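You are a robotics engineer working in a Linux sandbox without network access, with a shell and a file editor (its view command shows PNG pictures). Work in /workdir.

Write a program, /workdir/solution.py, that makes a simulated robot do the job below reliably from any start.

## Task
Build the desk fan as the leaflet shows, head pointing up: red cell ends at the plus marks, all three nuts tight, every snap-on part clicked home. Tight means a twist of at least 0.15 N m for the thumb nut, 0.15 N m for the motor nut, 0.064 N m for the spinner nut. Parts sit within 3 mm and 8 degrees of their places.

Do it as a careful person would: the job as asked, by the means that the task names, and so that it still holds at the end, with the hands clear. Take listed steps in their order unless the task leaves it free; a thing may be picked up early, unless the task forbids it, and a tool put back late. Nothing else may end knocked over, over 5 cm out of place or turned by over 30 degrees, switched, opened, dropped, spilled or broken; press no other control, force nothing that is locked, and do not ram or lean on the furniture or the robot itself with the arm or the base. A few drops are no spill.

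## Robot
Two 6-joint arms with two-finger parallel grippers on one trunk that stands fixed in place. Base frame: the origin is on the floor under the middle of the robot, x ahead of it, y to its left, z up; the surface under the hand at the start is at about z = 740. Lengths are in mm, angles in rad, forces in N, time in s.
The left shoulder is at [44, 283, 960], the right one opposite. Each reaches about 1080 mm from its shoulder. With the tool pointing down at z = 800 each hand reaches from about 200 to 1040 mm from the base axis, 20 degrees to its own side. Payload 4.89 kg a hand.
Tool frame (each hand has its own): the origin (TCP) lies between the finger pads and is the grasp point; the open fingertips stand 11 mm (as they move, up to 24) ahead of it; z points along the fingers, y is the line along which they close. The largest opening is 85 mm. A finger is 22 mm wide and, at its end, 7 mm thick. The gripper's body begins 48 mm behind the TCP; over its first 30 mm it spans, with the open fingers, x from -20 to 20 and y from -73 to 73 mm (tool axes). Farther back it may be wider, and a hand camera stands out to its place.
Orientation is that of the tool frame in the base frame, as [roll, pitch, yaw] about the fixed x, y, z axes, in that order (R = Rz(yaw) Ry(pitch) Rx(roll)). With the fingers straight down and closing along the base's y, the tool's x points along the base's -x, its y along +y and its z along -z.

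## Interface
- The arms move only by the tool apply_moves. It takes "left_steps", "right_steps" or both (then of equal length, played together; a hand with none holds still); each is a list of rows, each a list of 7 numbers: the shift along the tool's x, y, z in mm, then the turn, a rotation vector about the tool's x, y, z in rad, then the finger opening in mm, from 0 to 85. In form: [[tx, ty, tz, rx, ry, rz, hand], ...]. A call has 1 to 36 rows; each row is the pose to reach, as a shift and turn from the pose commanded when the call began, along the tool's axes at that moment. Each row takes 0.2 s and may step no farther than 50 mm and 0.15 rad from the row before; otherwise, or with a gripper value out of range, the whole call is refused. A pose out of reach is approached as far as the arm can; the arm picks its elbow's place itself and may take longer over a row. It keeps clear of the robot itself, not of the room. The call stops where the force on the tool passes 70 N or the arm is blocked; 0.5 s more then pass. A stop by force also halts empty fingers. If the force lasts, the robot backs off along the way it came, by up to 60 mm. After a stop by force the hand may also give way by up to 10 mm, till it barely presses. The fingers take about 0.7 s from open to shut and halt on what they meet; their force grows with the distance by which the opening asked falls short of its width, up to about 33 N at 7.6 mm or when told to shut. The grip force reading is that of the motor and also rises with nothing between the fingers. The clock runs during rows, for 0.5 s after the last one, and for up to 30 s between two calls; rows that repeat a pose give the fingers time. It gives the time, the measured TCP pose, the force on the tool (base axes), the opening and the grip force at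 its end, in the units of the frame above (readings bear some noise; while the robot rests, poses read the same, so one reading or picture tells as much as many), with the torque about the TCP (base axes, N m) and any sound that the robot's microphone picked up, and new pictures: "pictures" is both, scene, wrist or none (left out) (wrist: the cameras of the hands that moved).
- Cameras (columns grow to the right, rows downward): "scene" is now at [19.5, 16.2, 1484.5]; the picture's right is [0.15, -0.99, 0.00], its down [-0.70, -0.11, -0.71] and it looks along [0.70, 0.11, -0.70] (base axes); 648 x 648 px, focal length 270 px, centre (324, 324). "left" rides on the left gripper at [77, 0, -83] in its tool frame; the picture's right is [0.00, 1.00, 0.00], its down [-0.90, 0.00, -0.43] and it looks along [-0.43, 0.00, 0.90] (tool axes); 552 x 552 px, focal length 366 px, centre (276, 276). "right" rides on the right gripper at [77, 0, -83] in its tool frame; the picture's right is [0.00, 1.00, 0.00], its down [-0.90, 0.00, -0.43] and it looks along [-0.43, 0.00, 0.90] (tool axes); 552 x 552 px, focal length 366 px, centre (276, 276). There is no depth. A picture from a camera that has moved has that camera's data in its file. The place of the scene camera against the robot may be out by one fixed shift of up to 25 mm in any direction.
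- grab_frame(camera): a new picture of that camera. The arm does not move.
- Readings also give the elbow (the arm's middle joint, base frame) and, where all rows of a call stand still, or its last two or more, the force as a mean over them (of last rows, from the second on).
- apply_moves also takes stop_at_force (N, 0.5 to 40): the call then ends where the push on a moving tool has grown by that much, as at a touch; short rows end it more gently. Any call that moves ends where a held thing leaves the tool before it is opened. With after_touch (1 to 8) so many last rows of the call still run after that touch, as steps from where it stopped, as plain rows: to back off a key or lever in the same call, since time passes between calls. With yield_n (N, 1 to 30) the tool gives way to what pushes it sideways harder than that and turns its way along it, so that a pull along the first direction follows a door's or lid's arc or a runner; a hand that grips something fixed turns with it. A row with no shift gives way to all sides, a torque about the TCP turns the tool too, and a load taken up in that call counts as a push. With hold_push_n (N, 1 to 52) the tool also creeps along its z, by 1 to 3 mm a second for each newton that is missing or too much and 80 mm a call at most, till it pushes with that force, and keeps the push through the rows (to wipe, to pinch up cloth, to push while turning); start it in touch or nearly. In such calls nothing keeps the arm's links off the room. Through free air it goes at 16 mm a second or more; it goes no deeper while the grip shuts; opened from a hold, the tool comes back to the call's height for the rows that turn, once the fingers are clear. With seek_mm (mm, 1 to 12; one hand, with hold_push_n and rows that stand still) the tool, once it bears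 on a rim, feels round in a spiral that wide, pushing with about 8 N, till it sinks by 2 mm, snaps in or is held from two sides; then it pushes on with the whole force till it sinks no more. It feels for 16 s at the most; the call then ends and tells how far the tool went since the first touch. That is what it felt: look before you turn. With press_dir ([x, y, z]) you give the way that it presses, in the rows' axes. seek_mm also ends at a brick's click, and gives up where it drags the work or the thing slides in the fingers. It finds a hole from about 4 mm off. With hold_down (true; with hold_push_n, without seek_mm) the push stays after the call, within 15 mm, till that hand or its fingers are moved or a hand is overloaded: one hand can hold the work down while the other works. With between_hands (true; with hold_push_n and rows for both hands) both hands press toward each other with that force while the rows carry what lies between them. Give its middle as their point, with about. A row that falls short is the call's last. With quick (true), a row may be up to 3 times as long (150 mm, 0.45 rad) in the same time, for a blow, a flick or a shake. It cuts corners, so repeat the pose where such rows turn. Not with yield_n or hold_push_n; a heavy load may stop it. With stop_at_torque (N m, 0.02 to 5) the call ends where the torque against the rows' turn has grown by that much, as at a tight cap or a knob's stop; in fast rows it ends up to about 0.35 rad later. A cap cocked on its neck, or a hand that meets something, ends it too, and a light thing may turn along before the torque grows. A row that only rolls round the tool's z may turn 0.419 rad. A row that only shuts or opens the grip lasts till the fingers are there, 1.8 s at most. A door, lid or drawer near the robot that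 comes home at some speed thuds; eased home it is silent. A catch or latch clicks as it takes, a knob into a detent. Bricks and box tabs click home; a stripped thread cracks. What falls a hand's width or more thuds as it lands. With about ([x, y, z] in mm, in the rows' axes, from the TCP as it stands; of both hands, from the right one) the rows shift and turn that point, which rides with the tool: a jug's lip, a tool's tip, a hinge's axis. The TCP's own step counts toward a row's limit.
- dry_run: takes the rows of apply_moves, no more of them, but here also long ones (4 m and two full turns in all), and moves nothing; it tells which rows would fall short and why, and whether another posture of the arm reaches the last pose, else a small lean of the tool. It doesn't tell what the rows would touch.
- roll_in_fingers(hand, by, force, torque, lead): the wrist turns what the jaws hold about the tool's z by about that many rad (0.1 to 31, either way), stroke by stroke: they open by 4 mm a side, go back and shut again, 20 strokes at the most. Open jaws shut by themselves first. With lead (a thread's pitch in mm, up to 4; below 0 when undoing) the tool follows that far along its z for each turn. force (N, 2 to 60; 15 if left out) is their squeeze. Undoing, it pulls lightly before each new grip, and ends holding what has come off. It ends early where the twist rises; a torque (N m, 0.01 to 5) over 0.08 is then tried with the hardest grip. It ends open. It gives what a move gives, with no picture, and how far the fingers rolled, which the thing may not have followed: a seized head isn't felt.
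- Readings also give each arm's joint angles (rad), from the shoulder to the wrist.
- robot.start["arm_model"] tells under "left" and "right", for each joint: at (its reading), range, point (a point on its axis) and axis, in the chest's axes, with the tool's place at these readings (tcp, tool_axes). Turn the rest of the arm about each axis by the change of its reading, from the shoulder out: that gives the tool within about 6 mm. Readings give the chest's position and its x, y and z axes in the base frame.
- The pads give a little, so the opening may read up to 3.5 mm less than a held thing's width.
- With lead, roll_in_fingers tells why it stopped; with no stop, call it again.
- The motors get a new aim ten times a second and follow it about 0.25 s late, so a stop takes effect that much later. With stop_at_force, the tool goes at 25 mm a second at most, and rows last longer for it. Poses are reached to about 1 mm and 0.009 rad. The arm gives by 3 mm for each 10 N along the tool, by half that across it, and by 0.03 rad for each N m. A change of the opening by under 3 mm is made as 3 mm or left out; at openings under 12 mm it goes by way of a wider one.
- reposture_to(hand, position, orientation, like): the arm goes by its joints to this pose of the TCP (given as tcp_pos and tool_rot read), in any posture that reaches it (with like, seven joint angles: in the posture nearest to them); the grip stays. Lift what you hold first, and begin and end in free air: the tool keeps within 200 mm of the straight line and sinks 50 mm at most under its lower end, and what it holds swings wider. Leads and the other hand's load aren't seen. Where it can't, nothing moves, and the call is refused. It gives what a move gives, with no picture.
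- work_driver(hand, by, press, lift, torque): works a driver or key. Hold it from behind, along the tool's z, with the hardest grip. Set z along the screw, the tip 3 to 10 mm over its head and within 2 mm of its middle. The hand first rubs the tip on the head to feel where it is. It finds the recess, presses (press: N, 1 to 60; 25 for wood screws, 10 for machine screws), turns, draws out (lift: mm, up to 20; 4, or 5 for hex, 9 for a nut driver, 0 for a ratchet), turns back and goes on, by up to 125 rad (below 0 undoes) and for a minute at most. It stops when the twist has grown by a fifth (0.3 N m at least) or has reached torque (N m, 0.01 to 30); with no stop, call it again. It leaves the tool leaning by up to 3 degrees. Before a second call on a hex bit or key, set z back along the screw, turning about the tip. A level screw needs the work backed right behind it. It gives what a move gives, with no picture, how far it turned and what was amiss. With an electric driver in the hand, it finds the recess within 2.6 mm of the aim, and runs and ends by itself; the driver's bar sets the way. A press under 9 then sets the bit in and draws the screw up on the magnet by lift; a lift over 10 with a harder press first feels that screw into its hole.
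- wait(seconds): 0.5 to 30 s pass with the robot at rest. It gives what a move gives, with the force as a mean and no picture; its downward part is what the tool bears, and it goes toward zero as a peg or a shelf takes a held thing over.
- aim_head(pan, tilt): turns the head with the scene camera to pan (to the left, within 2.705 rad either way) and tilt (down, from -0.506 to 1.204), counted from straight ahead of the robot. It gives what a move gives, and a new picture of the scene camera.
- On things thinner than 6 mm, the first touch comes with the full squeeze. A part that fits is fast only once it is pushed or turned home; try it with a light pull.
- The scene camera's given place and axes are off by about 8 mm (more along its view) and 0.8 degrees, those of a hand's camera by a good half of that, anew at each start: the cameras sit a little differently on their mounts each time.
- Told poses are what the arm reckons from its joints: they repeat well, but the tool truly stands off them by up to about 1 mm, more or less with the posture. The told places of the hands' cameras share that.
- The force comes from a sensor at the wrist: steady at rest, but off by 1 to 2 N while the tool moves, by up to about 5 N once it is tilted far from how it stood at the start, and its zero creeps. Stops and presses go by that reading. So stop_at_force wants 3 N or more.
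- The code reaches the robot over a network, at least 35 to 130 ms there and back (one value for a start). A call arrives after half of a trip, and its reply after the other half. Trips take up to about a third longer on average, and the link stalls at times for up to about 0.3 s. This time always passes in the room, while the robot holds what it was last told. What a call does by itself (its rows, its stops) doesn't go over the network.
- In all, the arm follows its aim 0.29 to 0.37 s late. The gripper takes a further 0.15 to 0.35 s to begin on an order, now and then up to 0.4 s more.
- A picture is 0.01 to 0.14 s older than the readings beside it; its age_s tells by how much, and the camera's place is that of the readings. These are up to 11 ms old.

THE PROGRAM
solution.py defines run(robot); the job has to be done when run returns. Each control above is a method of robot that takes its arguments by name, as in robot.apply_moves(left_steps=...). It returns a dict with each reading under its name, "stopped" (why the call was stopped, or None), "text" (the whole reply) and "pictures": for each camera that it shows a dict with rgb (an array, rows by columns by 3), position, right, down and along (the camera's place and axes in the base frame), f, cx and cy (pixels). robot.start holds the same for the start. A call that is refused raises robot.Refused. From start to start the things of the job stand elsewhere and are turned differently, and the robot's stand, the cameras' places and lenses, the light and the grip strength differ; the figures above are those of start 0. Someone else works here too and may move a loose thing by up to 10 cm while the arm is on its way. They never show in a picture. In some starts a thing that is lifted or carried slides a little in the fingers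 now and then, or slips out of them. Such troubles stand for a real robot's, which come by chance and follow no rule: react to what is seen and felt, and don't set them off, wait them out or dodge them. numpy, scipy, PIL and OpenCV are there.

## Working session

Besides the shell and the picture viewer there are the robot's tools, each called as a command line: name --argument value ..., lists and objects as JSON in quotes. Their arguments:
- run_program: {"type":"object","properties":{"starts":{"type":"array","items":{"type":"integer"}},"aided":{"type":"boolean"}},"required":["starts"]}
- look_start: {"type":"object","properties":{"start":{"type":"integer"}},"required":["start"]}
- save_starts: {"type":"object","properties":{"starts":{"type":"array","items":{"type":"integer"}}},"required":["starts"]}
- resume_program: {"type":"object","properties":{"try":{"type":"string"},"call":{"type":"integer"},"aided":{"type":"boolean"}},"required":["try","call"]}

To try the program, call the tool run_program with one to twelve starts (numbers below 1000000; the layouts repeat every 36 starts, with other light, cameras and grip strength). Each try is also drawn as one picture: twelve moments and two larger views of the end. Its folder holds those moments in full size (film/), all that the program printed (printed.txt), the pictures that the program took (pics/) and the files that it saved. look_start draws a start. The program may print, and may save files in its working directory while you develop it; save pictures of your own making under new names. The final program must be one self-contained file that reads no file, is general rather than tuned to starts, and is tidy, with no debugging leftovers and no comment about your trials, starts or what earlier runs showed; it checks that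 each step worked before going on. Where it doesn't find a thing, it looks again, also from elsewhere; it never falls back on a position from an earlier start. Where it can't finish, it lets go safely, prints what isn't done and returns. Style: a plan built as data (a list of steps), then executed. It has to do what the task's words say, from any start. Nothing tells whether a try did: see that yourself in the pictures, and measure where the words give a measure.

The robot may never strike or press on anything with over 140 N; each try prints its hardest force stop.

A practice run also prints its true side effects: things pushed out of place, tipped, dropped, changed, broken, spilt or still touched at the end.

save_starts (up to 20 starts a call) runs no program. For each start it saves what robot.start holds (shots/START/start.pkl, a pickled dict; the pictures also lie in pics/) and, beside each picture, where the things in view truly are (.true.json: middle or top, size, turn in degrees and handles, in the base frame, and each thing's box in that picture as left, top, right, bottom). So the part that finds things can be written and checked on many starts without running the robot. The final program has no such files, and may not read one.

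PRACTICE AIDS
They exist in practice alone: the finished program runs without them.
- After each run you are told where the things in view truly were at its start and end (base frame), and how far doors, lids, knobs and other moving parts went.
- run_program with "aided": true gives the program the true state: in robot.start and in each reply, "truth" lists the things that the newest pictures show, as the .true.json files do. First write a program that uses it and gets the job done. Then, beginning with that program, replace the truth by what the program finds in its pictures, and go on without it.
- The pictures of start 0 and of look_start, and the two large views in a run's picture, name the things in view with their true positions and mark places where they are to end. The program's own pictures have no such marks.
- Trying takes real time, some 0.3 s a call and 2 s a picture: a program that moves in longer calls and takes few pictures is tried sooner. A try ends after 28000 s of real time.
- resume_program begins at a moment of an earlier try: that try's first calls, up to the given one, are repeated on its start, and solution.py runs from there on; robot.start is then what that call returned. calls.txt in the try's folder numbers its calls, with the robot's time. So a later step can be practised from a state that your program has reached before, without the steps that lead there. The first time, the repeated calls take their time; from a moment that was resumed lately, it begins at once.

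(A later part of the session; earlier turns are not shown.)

```bash
cd /workdir && cat src/a_geom.py src/b_shapes.py
```

```text
"""Builds the desk fan of the leaflet with two arms, by model-based vision and touch."""
import copy
import math
from collections import Counter
from contextlib import contextmanager
from dataclasses import dataclass
from functools import cached_property, lru_cache, reduce
from itertools import chain, islice, product

import cv2
import numpy as np
from scipy import ndimage
from scipy.spatial import cKDTree
from scipy.spatial.transform import Rotation

TABLE_Z = 740.0
HANDS = ("left", "right")
UP = np.array([0.0, 0.0, 1.0])
TURN = 2 * math.pi


# --------------------------------------------------------------------------- frames

def frame(position=(0, 0, 0), rotation=None):
    """A 4 x 4 pose."""
    pose = np.eye(4)
    pose[:3, 3] = position
    if rotation is not None:
        pose[:3, :3] = rotation
    return pose


def rot(vector):
    return cv2.Rodrigues(np.asarray(vector, float))[0]


def rotvec(matrix):
    return Rotation.from_matrix(matrix[:3, :3]).as_rotvec()


def upright(x=0.0, y=0.0, z=0.0, yaw=0.0):
    return frame((x, y, z), rot((0, 0, yaw)))


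def turned(x=0.0, y=0.0, z=0.0):
    return frame(rotation=rot((x, y, z)))


def inv(pose):
    return frame(-pose[:3, :3].T @ pose[:3, 3], pose[:3, :3].T)


def apply(pose, points):
    return np.asarray(points, float) @ pose[:3, :3].T + pose[:3, 3]


def shifted(pose, by):
    """The pose moved along the axes of the frame that it is given in."""
    return frame(pose[:3, 3] + by, pose[:3, :3])


def nudged(pose, step):
    """The pose moved and turned about its own origin, along the outer frame's axes."""
    return frame(pose[:3, 3] + step[:3], rot(step[3:]) @ pose[:3, :3])


def raised(pose, by):
    return shifted(pose, by * UP)


def levelled(pose):
    return upright(*pose[:3, 3], yaw_of(pose))


def yaw_of(pose):
    return math.atan2(pose[1, 0], pose[0, 0])


def tilt_of(pose):
    return math.acos(np.clip(pose[2, 2], -1, 1))


def wrap(angle, period=TURN):
    return (angle + period / 2) % period - period / 2


def unit(vector):
    return np.asarray(vector, float) / np.linalg.norm(vector)


def cross(a, b):
    return np.array([a[1] * b[2] - a[2] * b[1], a[2] * b[0] - a[0] * b[2], a[0] * b[1] - a[1] * b[0]])


def gap(a, b):
    """Distance and angle between two poses."""
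    return np.linalg.norm(a[:3, 3] - b[:3, 3]), np.linalg.norm(rotvec(inv(a) @ b))


# --------------------------------------------------------------------------- shapes

class Shape:
    """A thing's sharp edges and round outlines, for fitting, and its solids, for hiding and clearance."""

    def __init__(self, laid=None):
        self.laid = np.eye(4) if laid is None else laid
        self.unlaid = inv(self.laid)
        self.points, self.tangents = np.zeros((0, 3)), np.zeros((0, 3))
        self.outlines = np.zeros((0, 4))
        self.tubes, self.boxes = np.zeros((0, 6)), np.zeros((0, 6))

    def edge(self, points, tangents):
        self.points = np.vstack([self.points, points])
        self.tangents = np.vstack([self.tangents, tangents])
        return self

    def circle(self, r, z, x=0.0, y=0.0, n=48, span=(0.0, TURN)):
        a = span[0] + (np.arange(n) + 0.5) / n * (span[1] - span[0])
        return self.edge(np.c_[x + r * np.cos(a), y + r * np.sin(a), np.full(n, z)],
                         np.c_[-np.sin(a), np.cos(a), np.zeros(n)])

    def line(self, a, b, n=8):
        a, b = np.array(a, float), np.array(b, float)
        t = (np.arange(n)[:, None] + 1.0) / (n + 1)
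        return self.edge(a + t * (b - a), np.tile(unit(b - a), (n, 1)))

    def rect(self, x0, x1, y0, y1, z, nx=8, ny=8):
        for y in (y0, y1):
            self.line((x0, y, z), (x1, y, z), nx)
        for x in (x0, x1):
            self.line((x, y0, z), (x, y1, z), ny)
        return self

    def outline(self, r, z0, z1, x=0.0, y=0.0, n=6):
        """The two sides of an upright cylinder, which depend on where it is seen from."""
        z = z0 + (np.arange(n) + 1.0) / (n + 1) * (z1 - z0)
        self.outlines = np.vstack([self.outlines, np.c_[np.full(n, x), np.full(n, y), z, np.full(n, r)]])
        return self

    def tube(self, r_in, r_out, z0, z1, x=0.0, y=0.0):
        self.tubes = np.vstack([self.tubes, [x, y, r_in, r_out, z0, z1]])
        return self

    def box(self, x0, x1, y0, y1, z0, z1):
        self.boxes = np.vstack([self.boxes, [min(x0, x1), min(y0, y1), z0, max(x0, x1), max(y0, y1), z1]])
        return self

    @cached_property
    def telling(self):
        """The shape without the edges that look the same at every turn."""
        shape = copy.copy(self)
        if np.allclose(self.laid, np.eye(4)):
            keep = (np.abs((self.points * self.tangents)[:, :2].sum(1)) > 1e-6) | (np.abs(self.tangents[:, 2]) > 0.5)
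            shape.points, shape.tangents = self.points[keep], self.tangents[keep]
            shape.outlines = self.outlines[self.outlines[:, :2].any(1)]
        return shape

    @cached_property
    def cloud(self):
        """Points all over the solids' faces and the edges."""
        step, points = max(4.5, np.abs(self.boxes).max(initial=0) / 25), [self.points]

        def along(a, b):
            return np.linspace(a, b, math.ceil((b - a) / step) + 1)

        for box in self.boxes:
            grid = np.stack(np.meshgrid(*map(along, box[:3], box[3:])), -1).reshape(-1, 3)
            points.append(grid[(grid[:, :2] == box[:2]).any(1) | (grid == box[3:]).any(1)])
        for x, y, r_in, r_out, z0, z1 in self.tubes:
            for r in along(r_in, r_out):
                a = np.linspace(0, TURN, math.ceil(TURN * r / step) + 5)[1:]
                points += [np.c_[x + r * np.cos(a), y + r * np.sin(a), np.full(len(a), z)]
                           for z in (along(z0, z1) if r == r_out else (z1,))]
        return apply(self.laid, np.vstack(points))

    @cached_property
    def draped(self):
        """The cloud with a skirt under all that juts out over the base, as no hand can come down there either."""
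        rim = self.cloud[np.hypot(*self.cloud[:, :2].T) > 71]
        rim = rim[np.unique(np.rint(rim[:, :2] / 5), axis=0, return_index=True)[1]]
        return np.vstack([self.cloud] + [rim - drop * UP for drop in range(0, 130, 12)])

    @cached_property
    def extent(self):
        return self.cloud.min(0), self.cloud.max(0)

    def edges(self, eye):
        """Edge points and their directions as seen from the eye (all in the thing's own frame)."""
        eye = apply(self.unlaid, eye)
        points, tangents = [self.points], [self.tangents]
        if len(self.outlines):
            centre, r = self.outlines[:, :3], self.outlines[:, 3]
            towards = eye[:2] - centre[:, :2]
            heading = np.arctan2(towards[:, 1], towards[:, 0])
            spread = np.arccos(np.clip(r / np.maximum(np.hypot(*towards.T), 1e-6), 0, 1))
            for a in (heading + spread, heading - spread):
                points.append(centre + np.c_[r * np.cos(a), r * np.sin(a), 0 * a])
                tangents.append(np.tile(UP, (len(a), 1)))
        return apply(self.laid, np.vstack(points)), np.vstack(tangents) @ self.laid[:3, :3].T

    def hides(self, points, eye, grow):
        """Which points the solids, grown by so much, hide from the eye."""
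        points = apply(self.unlaid, points)
        ray = apply(self.unlaid, eye) - points
        ray[np.abs(ray) < 1e-9] = 1e-9
        hidden = np.zeros(len(points), bool)
        if len(self.boxes):
            a = (self.boxes[:, None, :3] - grow - points) / ray
            b = (self.boxes[:, None, 3:] + grow - points) / ray
            enter, leave = np.minimum(a, b).max(2), np.maximum(a, b).min(2)
            hidden |= (np.maximum(enter, 0) < np.minimum(leave, 1)).any(0)
        if len(self.tubes):
            x, y, r_in, r_out, z0, z1 = self.tubes.T[:, :, None]
            px, py = points[:, 0] - x, points[:, 1] - y
            flat = ray[:, 0] ** 2 + ray[:, 1] ** 2
            nearest = -(px * ray[:, 0] + py * ray[:, 1]) / flat
            miss = px ** 2 + py ** 2 - nearest ** 2 * flat
            outer = np.sqrt(np.maximum((r_out + grow) ** 2 - miss, 0) / flat)
            bore = np.where(r_in > 0, np.maximum(r_in - grow, 0), 0)
            inner = np.sqrt(np.maximum(bore ** 2 - miss, 0) / flat)
            a, b = (z0 - grow - points[:, 2]) / ray[:, 2], (z1 + grow - points[:, 2]) / ray[:, 2]
            enter = np.maximum(np.maximum(np.minimum(a, b), nearest - outer), 0)
            leave = np.minimum(np.minimum(np.maximum(a, b), nearest + outer), 1)
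            hidden |= ((enter < leave) & ((enter < nearest - inner) | (leave > nearest + inner))).any(0)
        return hidden

    def distance(self, points):
        """How far each point is from the solids; negative inside."""
        points = apply(self.unlaid, points)
        best = np.full(len(points), np.inf)
        if len(self.boxes):
            q = np.maximum(self.boxes[:, None, :3] - points, points - self.boxes[:, None, 3:])
            best = np.minimum(best, (np.linalg.norm(np.maximum(q, 0), axis=2) + np.minimum(q.max(2), 0)).min(0))
        if len(self.tubes):
            x, y, r_in, r_out, z0, z1 = self.tubes.T[:, :, None]
            r = np.hypot(points[:, 0] - x, points[:, 1] - y)
            a = np.maximum(np.where(r_in > 0, r_in - r, -np.inf), r - r_out)
            b = np.maximum(z0 - points[:, 2], points[:, 2] - z1)
            outside = np.hypot(np.maximum(a, 0), np.maximum(b, 0))
            best = np.minimum(best, (outside + np.minimum(np.maximum(a, b), 0)).min(0))
        return best


class Group:
    """Shapes at fixed poses, which are fitted as one."""

    def __init__(self, members):
        self.members = list(members)

    @property
    def telling(self):
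        return Group((shape if math.hypot(*pose[:2, 3]) > 5 else shape.telling, pose) for shape, pose in self.members)

    def edges(self, eye):
        parts = [(pose, *shape.edges(apply(inv(pose), eye))) for shape, pose in self.members]
        return (np.vstack([apply(pose, points) for pose, points, _ in parts]),
                np.vstack([tangents @ pose[:3, :3].T for pose, _, tangents in parts]))

    def hides(self, points, eye, grow):
        hidden = np.zeros(len(points), bool)
        for shape, pose in self.members:
            hidden[~hidden] = shape.hides(apply(inv(pose), points[~hidden]), apply(inv(pose), eye), grow)
        return hidden

# Each part's frame stands in the middle of its underside, z up. In the base's frame the ballast
# lies towards +y and the knob towards -y.

SIDES = (1, -1)


def base_shape():
    s = Shape().tube(67, 70, 0, 29.6).tube(0, 70, 0, 6).tube(0, 9.7, 0, 47.1).tube(0, 4, 0, 65)
    s.circle(70, 29.6, n=90).circle(68.1, 29.6, n=90).circle(70, 2.2, n=60)
    s.outline(9.65, 8, 47).outline(3.95, 47, 62).circle(9.65, 47.1, n=24)
    s.circle(18.9, 13.7, 0, 42, 36).circle(16.7, 12.2, 0, 42, 24).tube(16.6, 18.85, 0, 13.5, 0, 42)
    s.rect(-22.6, 22.6, -57.65, -28.35, 15.8).rect(-21.4, 21.4, -56.45, -29.55, 15.8, 4, 4)
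    for g in SIDES:
        s.rect(g * 37 - 11.75, g * 37 + 11.75, -35.3, 35.3, 13, 5, 14)
        s.rect(g * 37 - 10.45, g * 37 + 10.45, -34.05, 34.05, 13, 3, 7)
        s.box(g * 25.3, g * 26.8, -35.3, 35.3, 0, 12.7).box(g * 47.2, g * 48.7, -35.3, 35.3, 0, 12.7)
        for a in SIDES:
            for b in SIDES:
                s.line((g * 37 + a * 1.1, 24 + b, 6), (g * 37 + a * 1.1, 24 + 6 * b, 6), 3)
                s.line((g * 37 + b, 24 + a * 1.1, 6), (g * 37 + 6 * b, 24 + a * 1.1, 6), 3)
    return s


def ballast_shape():
    s = Shape().tube(0, 16, 0, 19).tube(0, 15, 0, 20)
    return s.circle(15, 20).circle(16, 19).outline(16, 0, 19).circle(16, 0.8, n=24)


def cell_shape():
    """It lies along x, the red end towards +x."""
    s = Shape(frame((0, 0, 9), rot((0, math.pi / 2, 0)))).tube(0, 9.1, -32.3, 32.3)
    return s.circle(8.9, -32.2, n=24).circle(8.9, 32.2, n=24).circle(9.1, 23.3, n=24).outline(9.15, -32, 32, n=16)


def board_shape():
    s = Shape().box(-20, 20, -12, 12, 0, 1.4).tube(0, 7.5, 0, 11.3).tube(0, 3, 0, 31).box(-18, -12, -2, 8, 0, 6.5)
    s.rect(-20.1, 20.1, -12.05, 12.05, 1.3, 12, 8).rect(-18, -12, -2, 8, 6.5, 3, 4)
    return s.circle(7.5, 11.3, n=24).outline(7.5, 2, 11, n=4).outline(2.95, 13, 30, n=8).circle(2.2, 31, n=10)


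def deck_shape():
    s = Shape().tube(10.7, 69.5, 4, 7).tube(64, 66.5, 0, 4).tube(10.7, 21.9, 4, 16)
    s.circle(69.5, 7, n=90).circle(10.67, 16).circle(21.9, 16).circle(5.36, 7, 0, -43, n=24)
    for g in SIDES:
        s.box(-12, 12, g * 15.5, g * 18.5, 16, 20.5)
    return s


def knob_shape():
    """Its mark points towards -y."""
    s = Shape().tube(0, 12, 0, 12.6).tube(0, 11, 0, 13.7)
    s.circle(11.05, 13.7, n=32).circle(12, 12.6, n=32).circle(12, 0.2, n=32).outline(12, 0, 9)
    return s.rect(-1.3, 1.3, -11, -1, 13.7, 1, 8)


def yoke_shape():
    s = Shape().box(-94, 94, -14.8, 14.8, 0, 7.4).circle(4.8, 7.4, n=20)
    for g in SIDES:
        s.line((-78, g * 14.8, 7.4), (78, g * 14.8, 7.4), 24).box(g * 78, g * 94, -16.5, 16.5, 0, 71)
        s.line((g * 94, -10.5, 71), (g * 94, 10.5, 71), 6).line((g * 78, -10.5, 71), (g * 78, 10.5, 71), 6)
        for e in SIDES:
            s.box(g * 78, g * 94, e * 10.5, e * 17, 71, 80.3).box(g * 78, g * 94, e * 12, e * 17, 71, 81.8)
            s.box(g * 78, g * 94, e * 17, e * 20, 71, 79)
            s.line((g * 78, e * 12, 81.8), (g * 94, e * 12, 81.8), 5)
            s.line((g * 81, e * 17, 81.8), (g * 91, e * 17, 81.8), 4)
            for x in (78.1, 94):
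                s.line((g * x, e * 16.5, 8), (g * x, e * 16.5, 67), 10)
                s.line((g * x, e * 12, 81.8), (g * x, e * 20, 81.8), 3)
    return s


def thumb_nut_shape():
    s = Shape().tube(4.3, 14.7, 5.5, 16.1).tube(4.3, 8.8, 0, 5.5)
    return s.circle(14.7, 16.1).circle(4.33, 16.1, n=20).circle(14.7, 5.5).outline(14.8, 5.5, 16)


def lug(s, side, bottom, top):
    s.box(-9, 9, side * 74, side * 91, bottom, top).circle(3.42, top, 0, side * 83.15, n=16)
    s.line((-9, side * 91.1, top), (9, side * 91.1, top), 6)
    for e in SIDES:
        s.line((e * 9, side * 75, top), (e * 9, side * 91, top), 6)


def motor_guard_shape():
    s = Shape().tube(72.2, 75.1, 32.4, 58).tube(17, 19.8, 0, 24.2).tube(0, 27, 0, 3)
    s.circle(75.15, 58, n=90).circle(72.2, 32.4, n=60).circle(19.85, 24.2, n=32).circle(17.75, 24.2, n=32)
    s.circle(27, 3.1, n=32)
    for r0, r1, z0, z1 in ((27, 42, 0, 7), (42, 55, 6, 15), (55, 66, 14, 24), (66, 73, 23, 32)):
        s.tube(r0, r1, z0, z1)
    for g in SIDES:
        lug(s, g, 50, 58)
        s.box(g * 74, g * 93.3, -10.1, 10.1, 37.5, 48.2).line((g * 93.3, -10, 48.2), (g * 93.3, 10, 48.2), 6)
        for e in SIDES:
            s.line((g * 78, e * 10.1, 48.2), (g * 93, e * 10.1, 48.2), 5)
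    return s


def cap_shape():
    s = Shape().box(-7.5, 7.5, -20.2, 20.2, 9, 15.7)
    s.rect(-7.75, 7.75, -20.4, 20.4, 15.9, 5, 14).rect(-7.75, 7.75, -20.4, 20.4, 8.8, 5, 14)
    for g in SIDES:
        s.box(-4.6, 4.6, g * 17.5, g * 20.6, 0, 9).line((-4.6, g * 20.6, 0), (4.6, g * 20.6, 0), 4)
        for e in SIDES:
            s.line((e * 4.6, g * 20.6, 0), (e * 4.6, g * 20.6, 8), 3)
    return s


def motor_shape():
    """Its flats face along y."""
    half, x = math.asin(12 / 16), math.sqrt(16 ** 2 - 12 ** 2)
    s = Shape().box(-x, x, -12, 12, 0, 29.8).box(-13.8, 13.8, -8, 8, 0, 29.8).box(-15.5, 15.5, -4, 4, 0, 29.8)
    s.tube(0, 5, 0, 33.6).tube(0, 3, 0, 67.8).circle(5, 33.6, n=16).outline(3, 37, 66, n=12).circle(2.2, 67.8, n=10)
    for z in (29.8, 4.7):
        for g in SIDES:
            middle = 0 if g > 0 else math.pi
            s.circle(16, z, n=10, span=(middle - half, middle + half)).line((-x, g * 12.05, z), (x, g * 12.05, z))
    return s


def motor_nut_shape():
    s = Shape().tube(9, 24.1, 14.3, 16.8).tube(20.5, 24.3, 0, 14.3)
    return s.circle(24.1, 16.8).circle(9.05, 16.8, n=32).circle(24.45, 0).outline(24.5, 0, 14)


BLADE = np.array([(15.6, -6.9, 1.9), (33.7, -16.2, 1.9), (47.3, -18.6, 1.9), (59.3, -11.3, 1.9), (65.1, 2.6, 3.8),
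                  (65.3, 15.1, 6.7), (61.8, 25.7, 9.2), (55.8, 33.7, 11.3), (47.3, 37.4, 13.5), (39.3, 32.1, 13.4),
                  (31.1, 20.6, 13.4), (21.4, 11.0, 13.4), (15.4, 7.2, 13.4)])


def rotor_shape():
    s = Shape().tube(3.4, 14, 0, 21.6).tube(14, 66, 0, 1.9).circle(14, 21.6, n=32).circle(3.45, 21.6, n=16)
    for k in range(5):
        corners = BLADE @ rot((0, 0, k * TURN / 5)).T
        for a, b in zip(corners, corners[1:]):
            s.line(a, b, 2)
    return s


def spinner_nut_shape():
    s = Shape().tube(0, 12.6, 0, 11.8).tube(0, 9, 0, 14.8).tube(0, 4, 0, 16.5)
    return s.circle(12.7, 11.8, n=40).circle(12.7, 0, n=40).outline(12.8, 0, 12)


def domed_guard_shape():
    s = Shape().tube(72, 75.1, 4.1, 15.7).tube(69.5, 71.7, 0, 4.1).tube(15.4, 18.4, 29, 37.3).tube(0, 22, 26, 29.1)
    s.circle(75.1, 15.7, n=90).circle(75.1, 4.1, n=90).circle(22, 29.1, n=32)
    s.circle(18.43, 37.3, n=32).circle(15.4, 37.3, n=32).circle(15.4, 29.3, n=32)
    for r0, r1, z0, z1 in ((22, 45, 24, 28), (45, 60, 19, 24), (60, 70, 14, 18)):
        s.tube(r0, r1, z0, z1)
    for g in SIDES:
        lug(s, g, 4.1, 7.9)
    return s


def pin_shape():
    s = Shape().tube(0, 6.5, 11.5, 21.6).tube(0, 2.75, 0, 11.5)
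    return s.circle(6.47, 21.6, n=24).circle(6.47, 11.5, n=24).outline(6.47, 11.5, 21.6).outline(2.75, 1, 11)


def plug_shape():
    s = Shape().tube(0, 19.1, 8.5, 15.2).tube(0, 17.6, 8.5, 16.8).tube(0, 15, 0, 8.5)
    s.circle(11.1, 16.8, n=32).circle(17.6, 16.8).circle(19.1, 15.2).circle(19.1, 8.55)
    return s.outline(19.1, 8.5, 15.2, n=3).circle(14.9, 0.5)


def tray_shape():
    s = Shape().box(-51.5, 51.5, -41.3, 41.3, 0, 8).rect(-51.5, 51.5, -41.3, 41.3, 8, 20, 16)
    s.rect(-51.5, 51.5, -41.3, 41.3, 0, 10, 8)
    for x in (-34, 4.5):
        s.rect(x - 10, x + 10, -34, 34, 12, 3, 10)
        for g in SIDES:
            s.box(x + g * 9.8, x + g * 11.5, -35, 35, 0, 12)
    for g in SIDES:
        s.tube(3.2, 6.6, 0, 21, 38.3, g * 22).circle(6.6, 21, 38.3, g * 22, 12).circle(3.2, 21, 38.3, g * 22, 12)
    return s


def leaflet_shape():
    """Its frame lies in the middle of its lower edge; it leans back towards +x."""
    return Shape(turned(y=math.pi / 6)).box(0, 200, -215, 215, 0, 310).line((0, -215, 0), (0, 215, 0), 60)


def tip_of(opening):
    """How far the fingertips stand ahead of the TCP."""
    return math.sqrt(57.49 ** 2 - (opening / 2 - 5.5) ** 2) - 33.0


def finger_shape(opening):
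    """The gripper in the tool frame, as its own camera sees it."""
    tip, s = tip_of(opening), Shape().box(-25, 25, -45, 45, -140, -48)
    for g in SIDES:
        inner, outer = g * (opening / 2 + 0.1), g * (opening / 2 + 6.75)
        s.box(-11, 11, inner, outer, tip - 37.3, tip - 2).box(-9, 9, inner, outer, tip - 3, tip)
        s.box(-7, 7, inner, outer + g * 6, tip - 45, tip - 5)
        s.box(-19, 19, inner + g * 1.5, outer + g * 8, tip - 80, tip - 39)
        s.box(-14, 14, outer, outer + g * 26, tip - 90, tip - 44)
    return s


@lru_cache(maxsize=None)
def hand_shapes(opening):
    """The finger pads, and the rest of the gripper with its camera, in the tool frame."""
    tip, half, pads, body = tip_of(opening), opening / 2, Shape(), Shape()
    body.box(-20, 20, -24, 24, -70, -48).box(-20, 20, -42, 42, -100, -62).box(-56, 100, -25, 25, -121, -81)
    body.tube(0, 42, -170, -85)
    root, knee = (half + 7.5, tip - 46), (half + 25.5, tip - 51)
    links = ((19.5, root, (13, -82), 4), (14, root, knee, 3), (14, knee, (min(55 + half / 3, 66), -63 - half / 1.8), 4))
    for g in SIDES:
        for x, short in ((5.5, 0), (9, 1.3), (11, 4)):
            pads.box(-x, x, g * half, g * (half + 6.75), tip - 37.3, tip - short)
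        body.box(-7, 7, g * (half + 6), g * (half + 13), tip - 45, tip - 5)
        for x, a, b, n in links:
            for y, z in np.linspace(a, b, n):
                body.box(-x, x, g * (y - 6), g * (y + 6), z - 6, z + 6)
    return pads, body


def pad_shape(opening):
    """The edges of the finger pads that stand out in the hand's picture."""
    tip, s = tip_of(opening), Shape()
    for g in SIDES:
        inner, outer = g * (opening / 2 + 0.1), g * (opening / 2 + 6.75)
        s.line((-11, inner, tip - 37), (-11, inner, tip - 5), 12).line((-6, inner, tip), (6, inner, tip), 6)
        s.line((10.4, inner, tip - 2.4), (10.4, outer, tip - 2.4), 5)
        s.line((11, inner + g * 1.4, tip - 37.3), (11, outer, tip - 37.3), 4)
        s.line((11, outer, tip - 37), (11, outer, tip - 5), 12)
    return s
```

```bash
cd /workdir && cat src/c_fit.py src/d_arm.py
```

```text
# --------------------------------------------------------------------------- fitting shapes to pictures

def ramp(value, zero, one):
    return np.clip((value - zero) / (one - zero), 0, 1)


class View:
    """One picture of a hand's camera, with the places of the camera and the tool."""

    def __init__(self, picture, tool, opening, correction, held=None):
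        self.rgb, self.f = np.asarray(picture["rgb"], np.uint8), float(picture["f"])
        self.centre = np.array([picture["cx"], picture["cy"]], float) - 0.5
        axes = np.array([picture["right"], picture["down"], picture["along"]], float).T
        self.told = frame(picture["position"], Rotation.from_matrix(axes).as_matrix())
        self.tool, self.opening, self.correction = tool, opening, correction
        self.riders = [(finger_shape(opening), np.eye(4))] + ([held] if held else [])
        self.cache = {}

    @property
    def pose(self):
        return self.told @ self.correction

    @property
    def eye(self):
        return self.pose[:3, 3]

    def from_tool(self, riders=1):
        """The same picture, placed in the tool frame."""
        view = copy.copy(self)
        view.told, view.tool, view.riders = inv(self.tool) @ self.told, np.eye(4), self.riders[:riders]
        return view

    def project(self, points):
        q = apply(inv(self.pose), points)
        return self.centre + self.f * q[..., :2] / np.maximum(q[..., 2:], 1.0)

    def shows(self, points, blockers=(), border=6):
        """Which points lie in the picture and not behind the fingers, their load or a blocker."""
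        pixels = self.project(points)
        seen = (pixels > border).all(1) & (pixels < np.array(self.rgb.shape[1::-1]) - 1 - border).all(1)
        for shape, pose, grow in [(s, self.tool @ p, 1.2) for s, p in self.riders] + [(*b, -0.2) for b in blockers]:
            back = inv(pose)
            seen[seen] = ~shape.hides(apply(back, points[seen]), apply(back, self.eye), grow)
        return seen

    def cached(self, name, make):
        if name not in self.cache:
            self.cache[name] = make()
        return self.cache[name]

    @property
    def smooth(self):
        """The picture with its dark tones lifted and its grain smoothed, in hundredths of a grey level."""
        def make():
            lifted = (25500 * ((np.arange(256) + 12) / 267) ** 0.75).astype(np.uint16)
            return cv2.GaussianBlur(lifted[self.rgb], (0, 0), 0.7)
        return self.cached("smooth", make)

    @property
    def edge_maps(self):
        """For eight directions, how clear an edge across that direction lies at or beside each pixel (0 to 255)."""
        def make():
            gx, gy = (cv2.Sobel(self.smooth, cv2.CV_32F, *d, scale=1 / 800) for d in ((1, 0), (0, 1)))
            xx, xy, yy = (cv2.blur((a * b).sum(2), (3, 3)) for a, b in ((gx, gx), (gx, gy), (gy, gy)))
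            maps = []
            for a in np.arange(8) * math.pi / 8:
                power = np.sqrt(np.maximum((xx - yy) * math.cos(2 * a) + 2 * xy * math.sin(2 * a), 0))
                power = power * (power ** 2 / (xx + yy + 1e-3))
                maps.append(cv2.GaussianBlur(255 * power / (power + 6), (0, 0), 0.6).astype(np.uint8))
            return np.array(maps)
        return self.cached("edges", make)

    @property
    def colours(self):
        """How much every other pixel is of each colour (0 to 255), judged against the table's own."""
        def make():
            log = np.log(cv2.GaussianBlur(self.rgb, (0, 0), 0.9)[::2, ::2].astype(np.float32) + 8)
            u, v, light = log[..., 0] - log[..., 1], log[..., 2] - log[..., 1], log[..., 1]
            teal = (u + v < -0.25) & (u < -0.2) & (np.abs(v) < 0.2)
            table = [np.median(c[teal]) for c in (u, v, light)] if teal.mean() > 0.03 else (-0.39, -0.02, 4.9)
            u, v, light = u - table[0], v - table[1], light - table[2]
            plain, tinted = ramp(np.abs(v), 0.14, 0.08), ramp(u, 0.14, 0.28)
            violet, bright = tinted * ramp(v, 0.06, 0.12), tinted * plain * ramp(light, -0.4, -0.15)
            maps = dict(table=ramp(u, 0.22, 0.12) * ramp(np.abs(v), 0.2, 0.12), violet=violet, bright=bright,
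                        lilac=np.minimum(violet + 0.7 * bright * ramp(light, 0.25, 0.4), 1),
                        dark=tinted * plain * ramp(light, -0.15, -0.4), mesh=ramp(u, 0.03, 0.18) * plain,
                        green=ramp(u, 0.4, 0.25) * ramp(v, -0.12, -0.24), red=ramp(u, 0.55, 0.8),
                        gold=tinted * ramp(v, -0.1, -0.25), blue=ramp(u, 0.25, 0.1) * ramp(v, 0.15, 0.35),
                        dim=ramp(light, 0.0, -0.3))
            maps["laden"] = np.minimum(maps["dark"] + maps["green"] + maps["red"], 1)
            return {name: (255 * share).astype(np.uint8) for name, share in maps.items()}
        return self.cached("colours", make)

    @property
    def worth(self):
        """What every other pixel tells of the table: more where it looks down steeply, nothing behind a finger."""
        def make():
            rows, columns = self.rgb.shape[:2]
            pixels = np.stack(np.meshgrid(np.arange(4, columns, 8), np.arange(4, rows, 8)), -1)
            rays = np.c_[(pixels.reshape(-1, 2) - self.centre) / self.f, np.ones(pixels.size // 2)]
            rays = rays / np.linalg.norm(rays, axis=1, keepdims=True) @ self.pose[:3, :3].T
            worth = (self.shows(self.eye + 250 * rays) * np.maximum(-rays[:, 2], 0) ** 3).reshape(pixels.shape[:2])
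            worth[-5:] = 0
            worth = ndimage.minimum_filter(worth, 3, mode="nearest").astype(np.float32)
            return cv2.resize(worth, self.colours["table"].shape[::-1])
        return self.cached("worth", make)


def visible_edges(view, shape, pose, blockers):
    """The shape's edge points that the view shows, and the direction across each edge in the picture."""
    eye = apply(inv(pose), view.eye)
    points, tangents = shape.edges(eye)
    keep = ~shape.hides(points, eye, -0.25)
    keep[keep] = view.shows(apply(pose, points[keep]), blockers)
    points, tangents = points[keep], tangents[keep]
    along = view.project(apply(pose, points + 0.2 * tangents)) - view.project(apply(pose, points))
    length = np.linalg.norm(along, axis=1)
    keep = length > 0.03
    return points[keep], tangents[keep], along[keep][:, ::-1] * [-1, 1] / length[keep, None]


def edge_offsets(view, pixels, normals, reach):
    """How far along each normal the nearest clear edge lies, in pixels, and a weight for it."""
    steps = np.arange(-reach - 1, reach + 1.01, 0.25)
    across = pixels[:, None] + steps[:, None] * normals[:, None]
    profile = 0
    for side in (-1, 0, 1):
        at = (across + side * normals[:, None, ::-1] * [1, -1]).astype(np.float32)
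        profile = profile + cv2.remap(view.smooth, at[..., 0], at[..., 1], cv2.INTER_CUBIC) / 300
    slope, steps = np.linalg.norm(profile[:, 4:] - profile[:, :-4], axis=2), steps[2:-2]
    middle = slope[:, 1:-1]
    peak = (middle >= slope[:, :-2]) & (middle > slope[:, 2:]) & (middle > 4)
    merit = np.where(peak, np.sqrt(middle) * np.exp(-0.5 * (steps[1:-1] / (0.6 * reach)) ** 2), 0)
    row, k = np.arange(len(pixels)), merit.argmax(1) + 1
    a, b, c = slope[row, k - 1], slope[row, k], slope[row, k + 1]
    offset = steps[k] + 0.25 * np.clip(0.5 * (a - c) / np.minimum(a - 2 * b + c, -1e-6), -1, 1)
    return offset, np.where(merit.max(1) > 0, np.minimum(b / 20, 1), 0)


@dataclass
class Match:
    """Points of a shape's edges, paired with the edges that a view shows."""
    view: View
    points: np.ndarray
    normals: np.ndarray
    pixels: np.ndarray
    weights: np.ndarray

    def linear(self, pose):
        """The misses in pixels, and how they change with a step of the thing and of the camera."""
        world, camera = apply(pose, self.points), self.view.pose
        q = apply(inv(camera), world)
        miss = ((self.view.project(world) - self.pixels) * self.normals).sum(1)
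        pull = self.view.f / q[:, 2:] * np.c_[self.normals, -(self.normals * q[:, :2]).sum(1) / q[:, 2]]
        outer = pull @ camera[:3, :3].T
        return miss, np.c_[outer, np.cross(world - pose[:3, 3], outer)], -np.c_[pull, np.cross(q, pull)]


def match_edges(view, shape, pose, reach, blockers=()):
    points, _, normals = visible_edges(view, shape, pose, blockers)
    pixels = view.project(apply(pose, points))
    offset, weights = edge_offsets(view, pixels, normals, reach) if len(points) else (np.zeros(0), np.zeros(0))
    return Match(view, points, normals, pixels + offset[:, None] * normals, weights)


@dataclass
class Fit:
    pose: np.ndarray
    share: float        # of the edge points in sight, the share that lies on a clear edge
    count: int          # edge points in sight
    spread: np.ndarray  # how uncertain each of the six steps is


def refine(shape, pose, views, leeway, blockers=(), reaches=(4, 3, 2, 1.5, 1.5), expected=None):
    """Draws the shape onto the edges in the views. leeway: how far it may be off, in mm and rad."""
    expected = pose if expected is None else expected
    stiffness = np.diag(1 / np.maximum(leeway, 1e-5) ** 2)
    for reach in reaches:
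        matches = [match_edges(view, shape, pose, reach, blockers) for view in views]
        clear = np.concatenate([m.weights for m in matches])
        for _ in range(3):
            miss, slope, _ = (np.concatenate(part) for part in zip(*(m.linear(pose) for m in matches)))
            weight = clear / (1 + (miss / (0.25 * reach)) ** 2) * min(4, 200 / max(len(miss), 1))
            off = np.r_[pose[:3, 3] - expected[:3, 3], rotvec(pose[:3, :3] @ expected[:3, :3].T)]
            normal = slope.T @ (slope * weight[:, None]) + stiffness
            pose = nudged(pose, -np.linalg.solve(normal, slope.T @ (weight * miss) + stiffness @ off))
    share = float(np.mean((np.abs(miss) < 0.8) * np.minimum(2 * clear, 1))) if len(miss) else 0.0
    return Fit(pose, share, len(miss), np.sqrt(np.diag(np.linalg.inv(normal))))


def share_at(shape, pose, views, blockers=()):
    return refine(shape, pose, views, np.zeros(6), blockers, (1.5,)).share


def traced(shape, pose, view, blockers):
    """The shape's clear edges just as this view shows them, so that what its model lacks can't mislead a later fit."""
    points, tangents, normals = visible_edges(view, shape, pose, blockers)
    offset, weights = edge_offsets(view, view.project(apply(pose, points)), normals, 2.5)
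    seen = apply(inv(view.pose) @ pose, points)
    seen[:, :2] += offset[:, None] * normals * seen[:, 2:] / view.f
    return Shape().edge(apply(inv(pose) @ view.pose, seen)[weights > 0.3], tangents[weights > 0.3])


def edge_scores(shape, poses, views, blockers=(), seen_at=None):
    """How well the shape's edges lie on the pictures' edges at each of these poses (0 to 1)."""
    total, count = np.zeros(len(poses)), 0
    for view in views:
        points, tangents, _ = visible_edges(view, shape, poses[len(poses) // 2] if seen_at is None else seen_at,
                                            blockers)
        thin = max(1, len(points) // 130)
        points, tangents = points[::thin].astype(np.float32), tangents[::thin].astype(np.float32)
        for first in range(0, len(poses), 400):
            to_camera = (inv(view.pose) @ poses[first:first + 400]).astype(np.float32)
            turn = to_camera[:, :3, :3].transpose(0, 2, 1)
            q, t = points @ turn + to_camera[:, None, :3, 3], tangents @ turn
            flat = q[..., :2] / q[..., 2:]
            along = t[..., :2] - flat * t[..., 2:]
            direction = np.rint(np.arctan2(along[..., 0], -along[..., 1]) * (8 / math.pi)).astype(int) % 8
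            pixel = np.clip(np.rint(view.centre + view.f * flat).astype(int), 0, np.array(view.rgb.shape[1::-1]) - 1)
            total[first:first + 400] += view.edge_maps[direction, pixel[..., 1], pixel[..., 0]].sum(1)
        count += len(points)
    return total / 255 / max(count, 1)


def ladder(half, step):
    n = int(math.ceil(half / step))
    return np.arange(-n, n + 1) * step


def pose_grid(pose, xs=(0,), ys=(0,), zs=(0,), turns=((0, 0, 0),)):
    """The pose under every pairing of these shifts and turns, along the outer frame's axes."""
    shifts = np.stack(np.meshgrid(xs, ys, zs), -1).reshape(-1, 3)
    poses = np.repeat([nudged(pose, np.r_[0, 0, 0, t]) for t in turns], len(shifts), axis=0)
    poses[:, :3, 3] += np.tile(shifts, (len(turns), 1))
    return poses


def about_z(angles):
    return [(0, 0, a) for a in angles]


def search(shape, poses, views, leeway, blockers=(), tries=3, expected=None):
    """Refines the few best and distinct poses of a grid and gives the best fit."""
    scores, fits = edge_scores(shape, poses, views, blockers, expected), []
    size = np.linalg.norm(shape.edges(1e3 * UP)[0], axis=1).max()
    for _ in range(tries):
        start = poses[scores.argmax()]
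        fits.append(refine(shape, start, views, leeway, blockers, (3, 2, 1.5, 1.5)))
        apart = np.abs((poses - start)[:, :3] * [size, size, size, 1]).max((1, 2))
        scores = np.where(apart < 1.6, -1, scores)
        if scores.max() < 0:
            break
    return max(fits, key=lambda fit: fit.share)


def camera_from_pads(view):
    """A first correction of the camera's place, from where the finger pads appear."""
    own, shape = view.from_tool(riders=0), pad_shape(view.opening)
    shifts = pose_grid(np.eye(4), ladder(12, 0.7), ladder(12, 0.7), ladder(24, 1.0))
    shifts[:, :3, 3] = shifts[:, :3, 3] @ own.pose[:3, :3].T
    fit = search(shape, shifts, [own], [20, 20, 20, 0.015, 0.015, 0.015], tries=6)
    return inv(own.told) @ inv(fit.pose) @ own.pose, fit.share


def camera_from_turns(views, shape, poses):
    """The camera's correction that lets one still thing, found at these poses, and the pads agree in all views."""
    correction, pose = views[0].correction, poses[0]
    pads = [view.from_tool(riders=0) for view in views]
    for reach in (1.5, 2, 1.5, 1.5):
        matches = [match_edges(v, shape, p, reach) for v, p in zip(views, poses)]
        pad_matches = [match_edges(v, pad_shape(v.opening), np.eye(4), 2) for v in pads]
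        for softness in (5, 1, 0.4, 0.4):
            normal, pull = np.diag([0, 0, 0, 1e5, 1e5, 0, 0, 0, 0, 0, 0, 0]) + 1e-6 * np.eye(12), np.zeros(12)
            for m, moves, weight in [(m, 1, 1.0) for m in matches] + [(m, 0, 0.5) for m in pad_matches]:
                miss, thing, camera = m.linear(pose if moves else np.eye(4))
                slope, weight = np.c_[thing * moves, camera], weight * m.weights / (1 + (miss / softness) ** 2)
                normal, pull = normal + slope.T @ (slope * weight[:, None]), pull + slope.T @ (weight * miss)
            step = -np.linalg.solve(normal, pull)
            pose, correction = nudged(pose, step[:6]), correction @ frame(step[6:9], rot(step[9:]))
            for view in views + pads:
                view.correction = correction
        poses = [pose] * len(views)
    return correction, refine(shape, pose, views, np.full(6, 1e-5), reaches=(1.5,))



# --------------------------------------------------------------------------- arms

DOWN = frame(rotation=np.diag([-1.0, 1.0, -1.0]))   # fingers down, camera towards -x
STRETCH, ROLL = 808.0, 2.95                         # how far an arm may stretch and its wrist roll
HAND_BALLS = np.array([(0, 0, -5, 32), (0, 42, -62, 32), (0, -42, -62, 32), (78, 0, -100, 36), (-36, 0, -100, 32),
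                       (0, 0, -100, 46), (0, 0, -145, 46), (0, 0, -190, 50)], float)


class Trouble(Exception):
    """Something did not go as it should."""


@contextmanager
def reporting():
    """Prints a trouble and goes on."""
    try:
        yield
    except Trouble as trouble:
        print(f"Trouble: {trouble}.")


class Link:
    """The robot with its newest reply, and how often it has heard a part click home or pop off."""

    def __init__(self, robot):
        self.robot, self.reply, self.clicks, self.pops = robot, robot.start, 0, 0

    def call(self, control, **arguments):
        try:
            self.reply = getattr(self.robot, control)(**arguments)
        except self.robot.Refused as refusal:
            raise Trouble(f"the robot refused a call: {refusal}") from refusal
        heard = " ".join(line for line in self.reply["text"].splitlines() if line.startswith("heard"))
        self.clicks, self.pops = self.clicks + heard.count("snap"), self.pops + heard.count("pop")
        return self.reply


@dataclass
class Posture:
    stretch: float      # from the shoulder to the first wrist joint
    roll: float         # of the last joint
    bones: np.ndarray   # elbow, end of the forearm, first wrist joint, wrist centre


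class Arm:
    """One arm with its gripper and camera."""

    def __init__(self, link, name):
        self.link, self.name, self.side = link, name, 1 if name == "left" else -1
        self.shoulder = np.array([60.0, self.side * 420.0, 960.0])
        self.home = upright(380, self.side * 480, 1020) @ DOWN
        self.asked, self.correction = 85.0, np.eye(4)
        self.load, self.grip, self.width = None, None, 0.0   # the thing held, its pose in the tool frame, the opening
        self.trace = None                                    # the load's edges as they looked when it was taken

    def reading(self, what):
        return np.array(self.link.reply[f"{self.name}_{what}"], float)

    @property
    def pose(self):
        return frame(self.reading("tcp_pos"), Rotation.from_euler("xyz", self.reading("tool_rot")).as_matrix())

    @property
    def opening(self):
        return max(float(self.reading("gripper_width")), 0.0)

    @property
    def twist(self):
        """The torque against a clockwise turn."""
        return self.reading("ft_torque")[2]

    def posture(self, pose):
        axis = pose[:3, 2]
        wrist = pose[:3, 3] - 242 * axis
        x, y, _ = wrist - self.shoulder
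        heading = math.atan2(y, x) + self.side * math.asin(min(1.0, 134 / math.hypot(x, y)))
        out = np.array([math.cos(heading), math.sin(heading), 0])
        across = cross(UP, out)
        ahead = unit(cross(axis, across))
        joint = wrist - 100 * ahead
        far, high = (joint - self.shoulder) @ out, joint[2] - self.shoulder[2]
        stretch = math.hypot(far, high)
        rise = math.atan2(high, far) + math.acos(min((425 ** 2 + stretch ** 2 - 392 ** 2) / (850 * stretch), 1))
        elbow = self.shoulder + 425 * (math.cos(rise) * out + math.sin(rise) * UP)
        roll = math.atan2(cross(ahead, pose[:3, 0]) @ axis, -ahead @ pose[:3, 0])
        return Posture(stretch, roll, np.array([elbow, joint + self.side * 127 * across, joint, wrist]))

    def balls(self, pose):
        """Centres and radii of balls that enclose the forearm, the wrist and the hand."""
        bones = self.posture(pose).bones
        centres = np.vstack([np.linspace(a, b, n) for a, b, n in zip(bones, bones[1:], (8, 3, 3))])
        return np.vstack([centres, apply(pose, HAND_BALLS[:, :3])]), np.r_[np.full(len(centres), 58), HAND_BALLS[:, 3]]

    def solids(self):
        """The hand, with the fingers as they are and as they are asked to be, and its load, in the tool frame."""
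        openings = {round(self.opening), round(self.width if self.load else self.asked)}
        return ([(shape, np.eye(4)) for opening in openings for shape in hand_shapes(opening)]
                + ([(self.load.kind.shape, self.grip)] if self.load else []))

    def strain(self, pose):
        """How awkward the pose is; infinite if the arm can't reach it and a little above it."""
        posture = self.posture(raised(pose, 45))
        if posture.stretch > STRETCH or abs(posture.roll) > ROLL:
            return math.inf
        return (posture.roll / ROLL) ** 4 + 2 * max(0, (posture.stretch - 760) / (STRETCH - 760)) ** 2

    def facing(self, point):
        """The tool pointing down at the point, its wrist in the middle of its range."""
        pose = upright(*point) @ DOWN
        return pose @ turned(z=self.posture(pose).roll)

    def within_reach(self, pose):
        """The pose, drawn level towards the shoulder as far as need be."""
        for _ in range(6):
            excess = self.posture(pose).stretch - STRETCH - 3
            if excess <= 0:
                break
            pose = shifted(pose, (excess + 0.5) * unit((self.shoulder - pose[:3, 3]) * [1, 1, 0]))
        return pose

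    def column(self, pose, first, last, step):
        """Poses straight over this one, from one height to the other."""
        heights = np.linspace(first, last, math.ceil(abs(last - first) / step) + 1)[1:]
        return [self.within_reach(raised(pose, height - pose[2, 3])) for height in heights]

    def path(self, start, goal, step=45.0, bulge=0.0):
        """Poses along a line, bent towards the robot by the bulge; the wrist rolls the way that stays in range."""
        normal = cross(start[:3, 2], goal[:3, 2])
        swing = normal / max(np.linalg.norm(normal), 1e-9) * math.acos(np.clip(start[:3, 2] @ goal[:3, 2], -1, 1))
        twist = rotvec((rot(swing) @ start[:3, :3]).T @ goal[:3, :3])[2]

        def at(t):
            return frame(start[:3, 3] + t * (goal[:3, 3] - start[:3, 3]) - [bulge * math.sin(math.pi * t), 0, 0],
                         rot(t * swing) @ start[:3, :3] @ rot((0, 0, t * twist)))

        end = np.unwrap([self.posture(at(t)).roll for t in np.linspace(0, 1, 7)])[-1]
        twist += end - wrap(end)
        rows = max(1, math.ceil(max((gap(start, goal)[0] + math.pi * bulge) / step,
                                    math.hypot(np.linalg.norm(swing), twist) / 0.135)))
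        return [self.within_reach(at(k / rows)) for k in range(1, rows + 1)]

    def send(self, rows, **options):
        """One call with these shifts and turns; tells why it was stopped, if it was."""
        steps = [[*map(float, row), self.asked] for row in rows]
        stopped = self.link.call("apply_moves", **{f"{self.name}_steps": steps}, **options)["stopped"]
        if self.load and stopped and not options:
            self.link.call("wait", seconds=1.0)
        if self.load and self.opening < self.width - 3.5:
            thing, self.load = self.load, None
            if not thing.fitted:
                thing.pose, thing.lost = self.pose @ self.grip, True
            raise Trouble(f"the {thing.kind.name} slipped out of the fingers")
        return stopped

    def follow(self, poses, **options):
        """Runs through the poses; tells why it was stopped, if it was."""
        while poses:
            back, rows = inv(self.pose), []
            for pose in poses[:36]:
                step = back @ pose
                if rows and np.linalg.norm(rotvec(step)) > 2.8:
                    break
                rows.append([*step[:3, 3], *rotvec(step)])
            poses = poses[len(rows):]
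            stopped = self.send(rows, **options)
            if stopped:
                return stopped
        return None

    def run_through(self, poses):
        """A move through free air."""
        stopped = self.follow(poses + poses[-1:])
        if stopped:
            raise Trouble(f"the {self.name} arm was stopped: {stopped}")

    def move(self, goal, step=45.0):
        self.run_through(self.path(self.pose, goal, step))

    def rise(self, by):
        height = self.pose[2, 3]
        self.run_through(self.column(self.pose, height, height + by, 12))

    def descend(self, goal, step=4.0, force=5.0):
        """Goes straight down the line over the goal, slowly, to the goal or a touch; tells whether it touched."""
        height = self.pose[2, 3]
        across = self.path(self.pose, raised(goal, height - goal[2, 3]), 5)[:-1]
        return bool(self.follow(across + self.column(goal, height, goal[2, 3], step), stop_at_force=force))

    def stand(self, rows=2, **options):
        return self.send([[0] * 6] * rows, **options)

    def push(self, force):
        """Options for a push straight down, aimed to make up for the arm giving most along the tool."""
        return dict(hold_push_n=force, press_dir=list(map(float, unit(-self.pose[2, :3] * [1, 1, 2]))))

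    def press(self, force, rows=7):
        self.stand(rows, **self.push(force))

    def wiggle(self, force, radius):
        """Rubs the load round a small circle and twists it to and fro, pushing it down."""
        kind, load = self.load.kind, self.pose @ self.grip
        twist = min(radius / kind.radius, 0.06) * bool(kind.period)
        steps = [[radius * math.cos(a), radius * math.sin(a), 0, 0, 0, twist * math.sin(2.5 * a)]
                 for a in np.arange(12) * TURN / 11] + [[0] * 6] * 3
        self.follow([nudged(load, step) @ inv(self.grip) for step in steps], **self.push(force))

    def roll(self, by, step, **options):
        """Rolls the tool about its own axis; tells why it was stopped, if it was."""
        angles = np.linspace(0, by, math.ceil(abs(by) / step) + 1)[1:]
        return self.send([[0, 0, 0, 0, 0, angle] for angle in angles], **options)

    def fingers(self, opening):
        self.asked = float(np.clip(opening, 0, 85))
        self.stand()
        return self.opening

    def view(self):
        picture = self.link.robot.grab_frame(camera=self.name)["pictures"][self.name]
        held = (self.load.kind.shape, self.grip) if self.load else None
        return View(picture, self.pose, self.opening, self.correction, held)
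```

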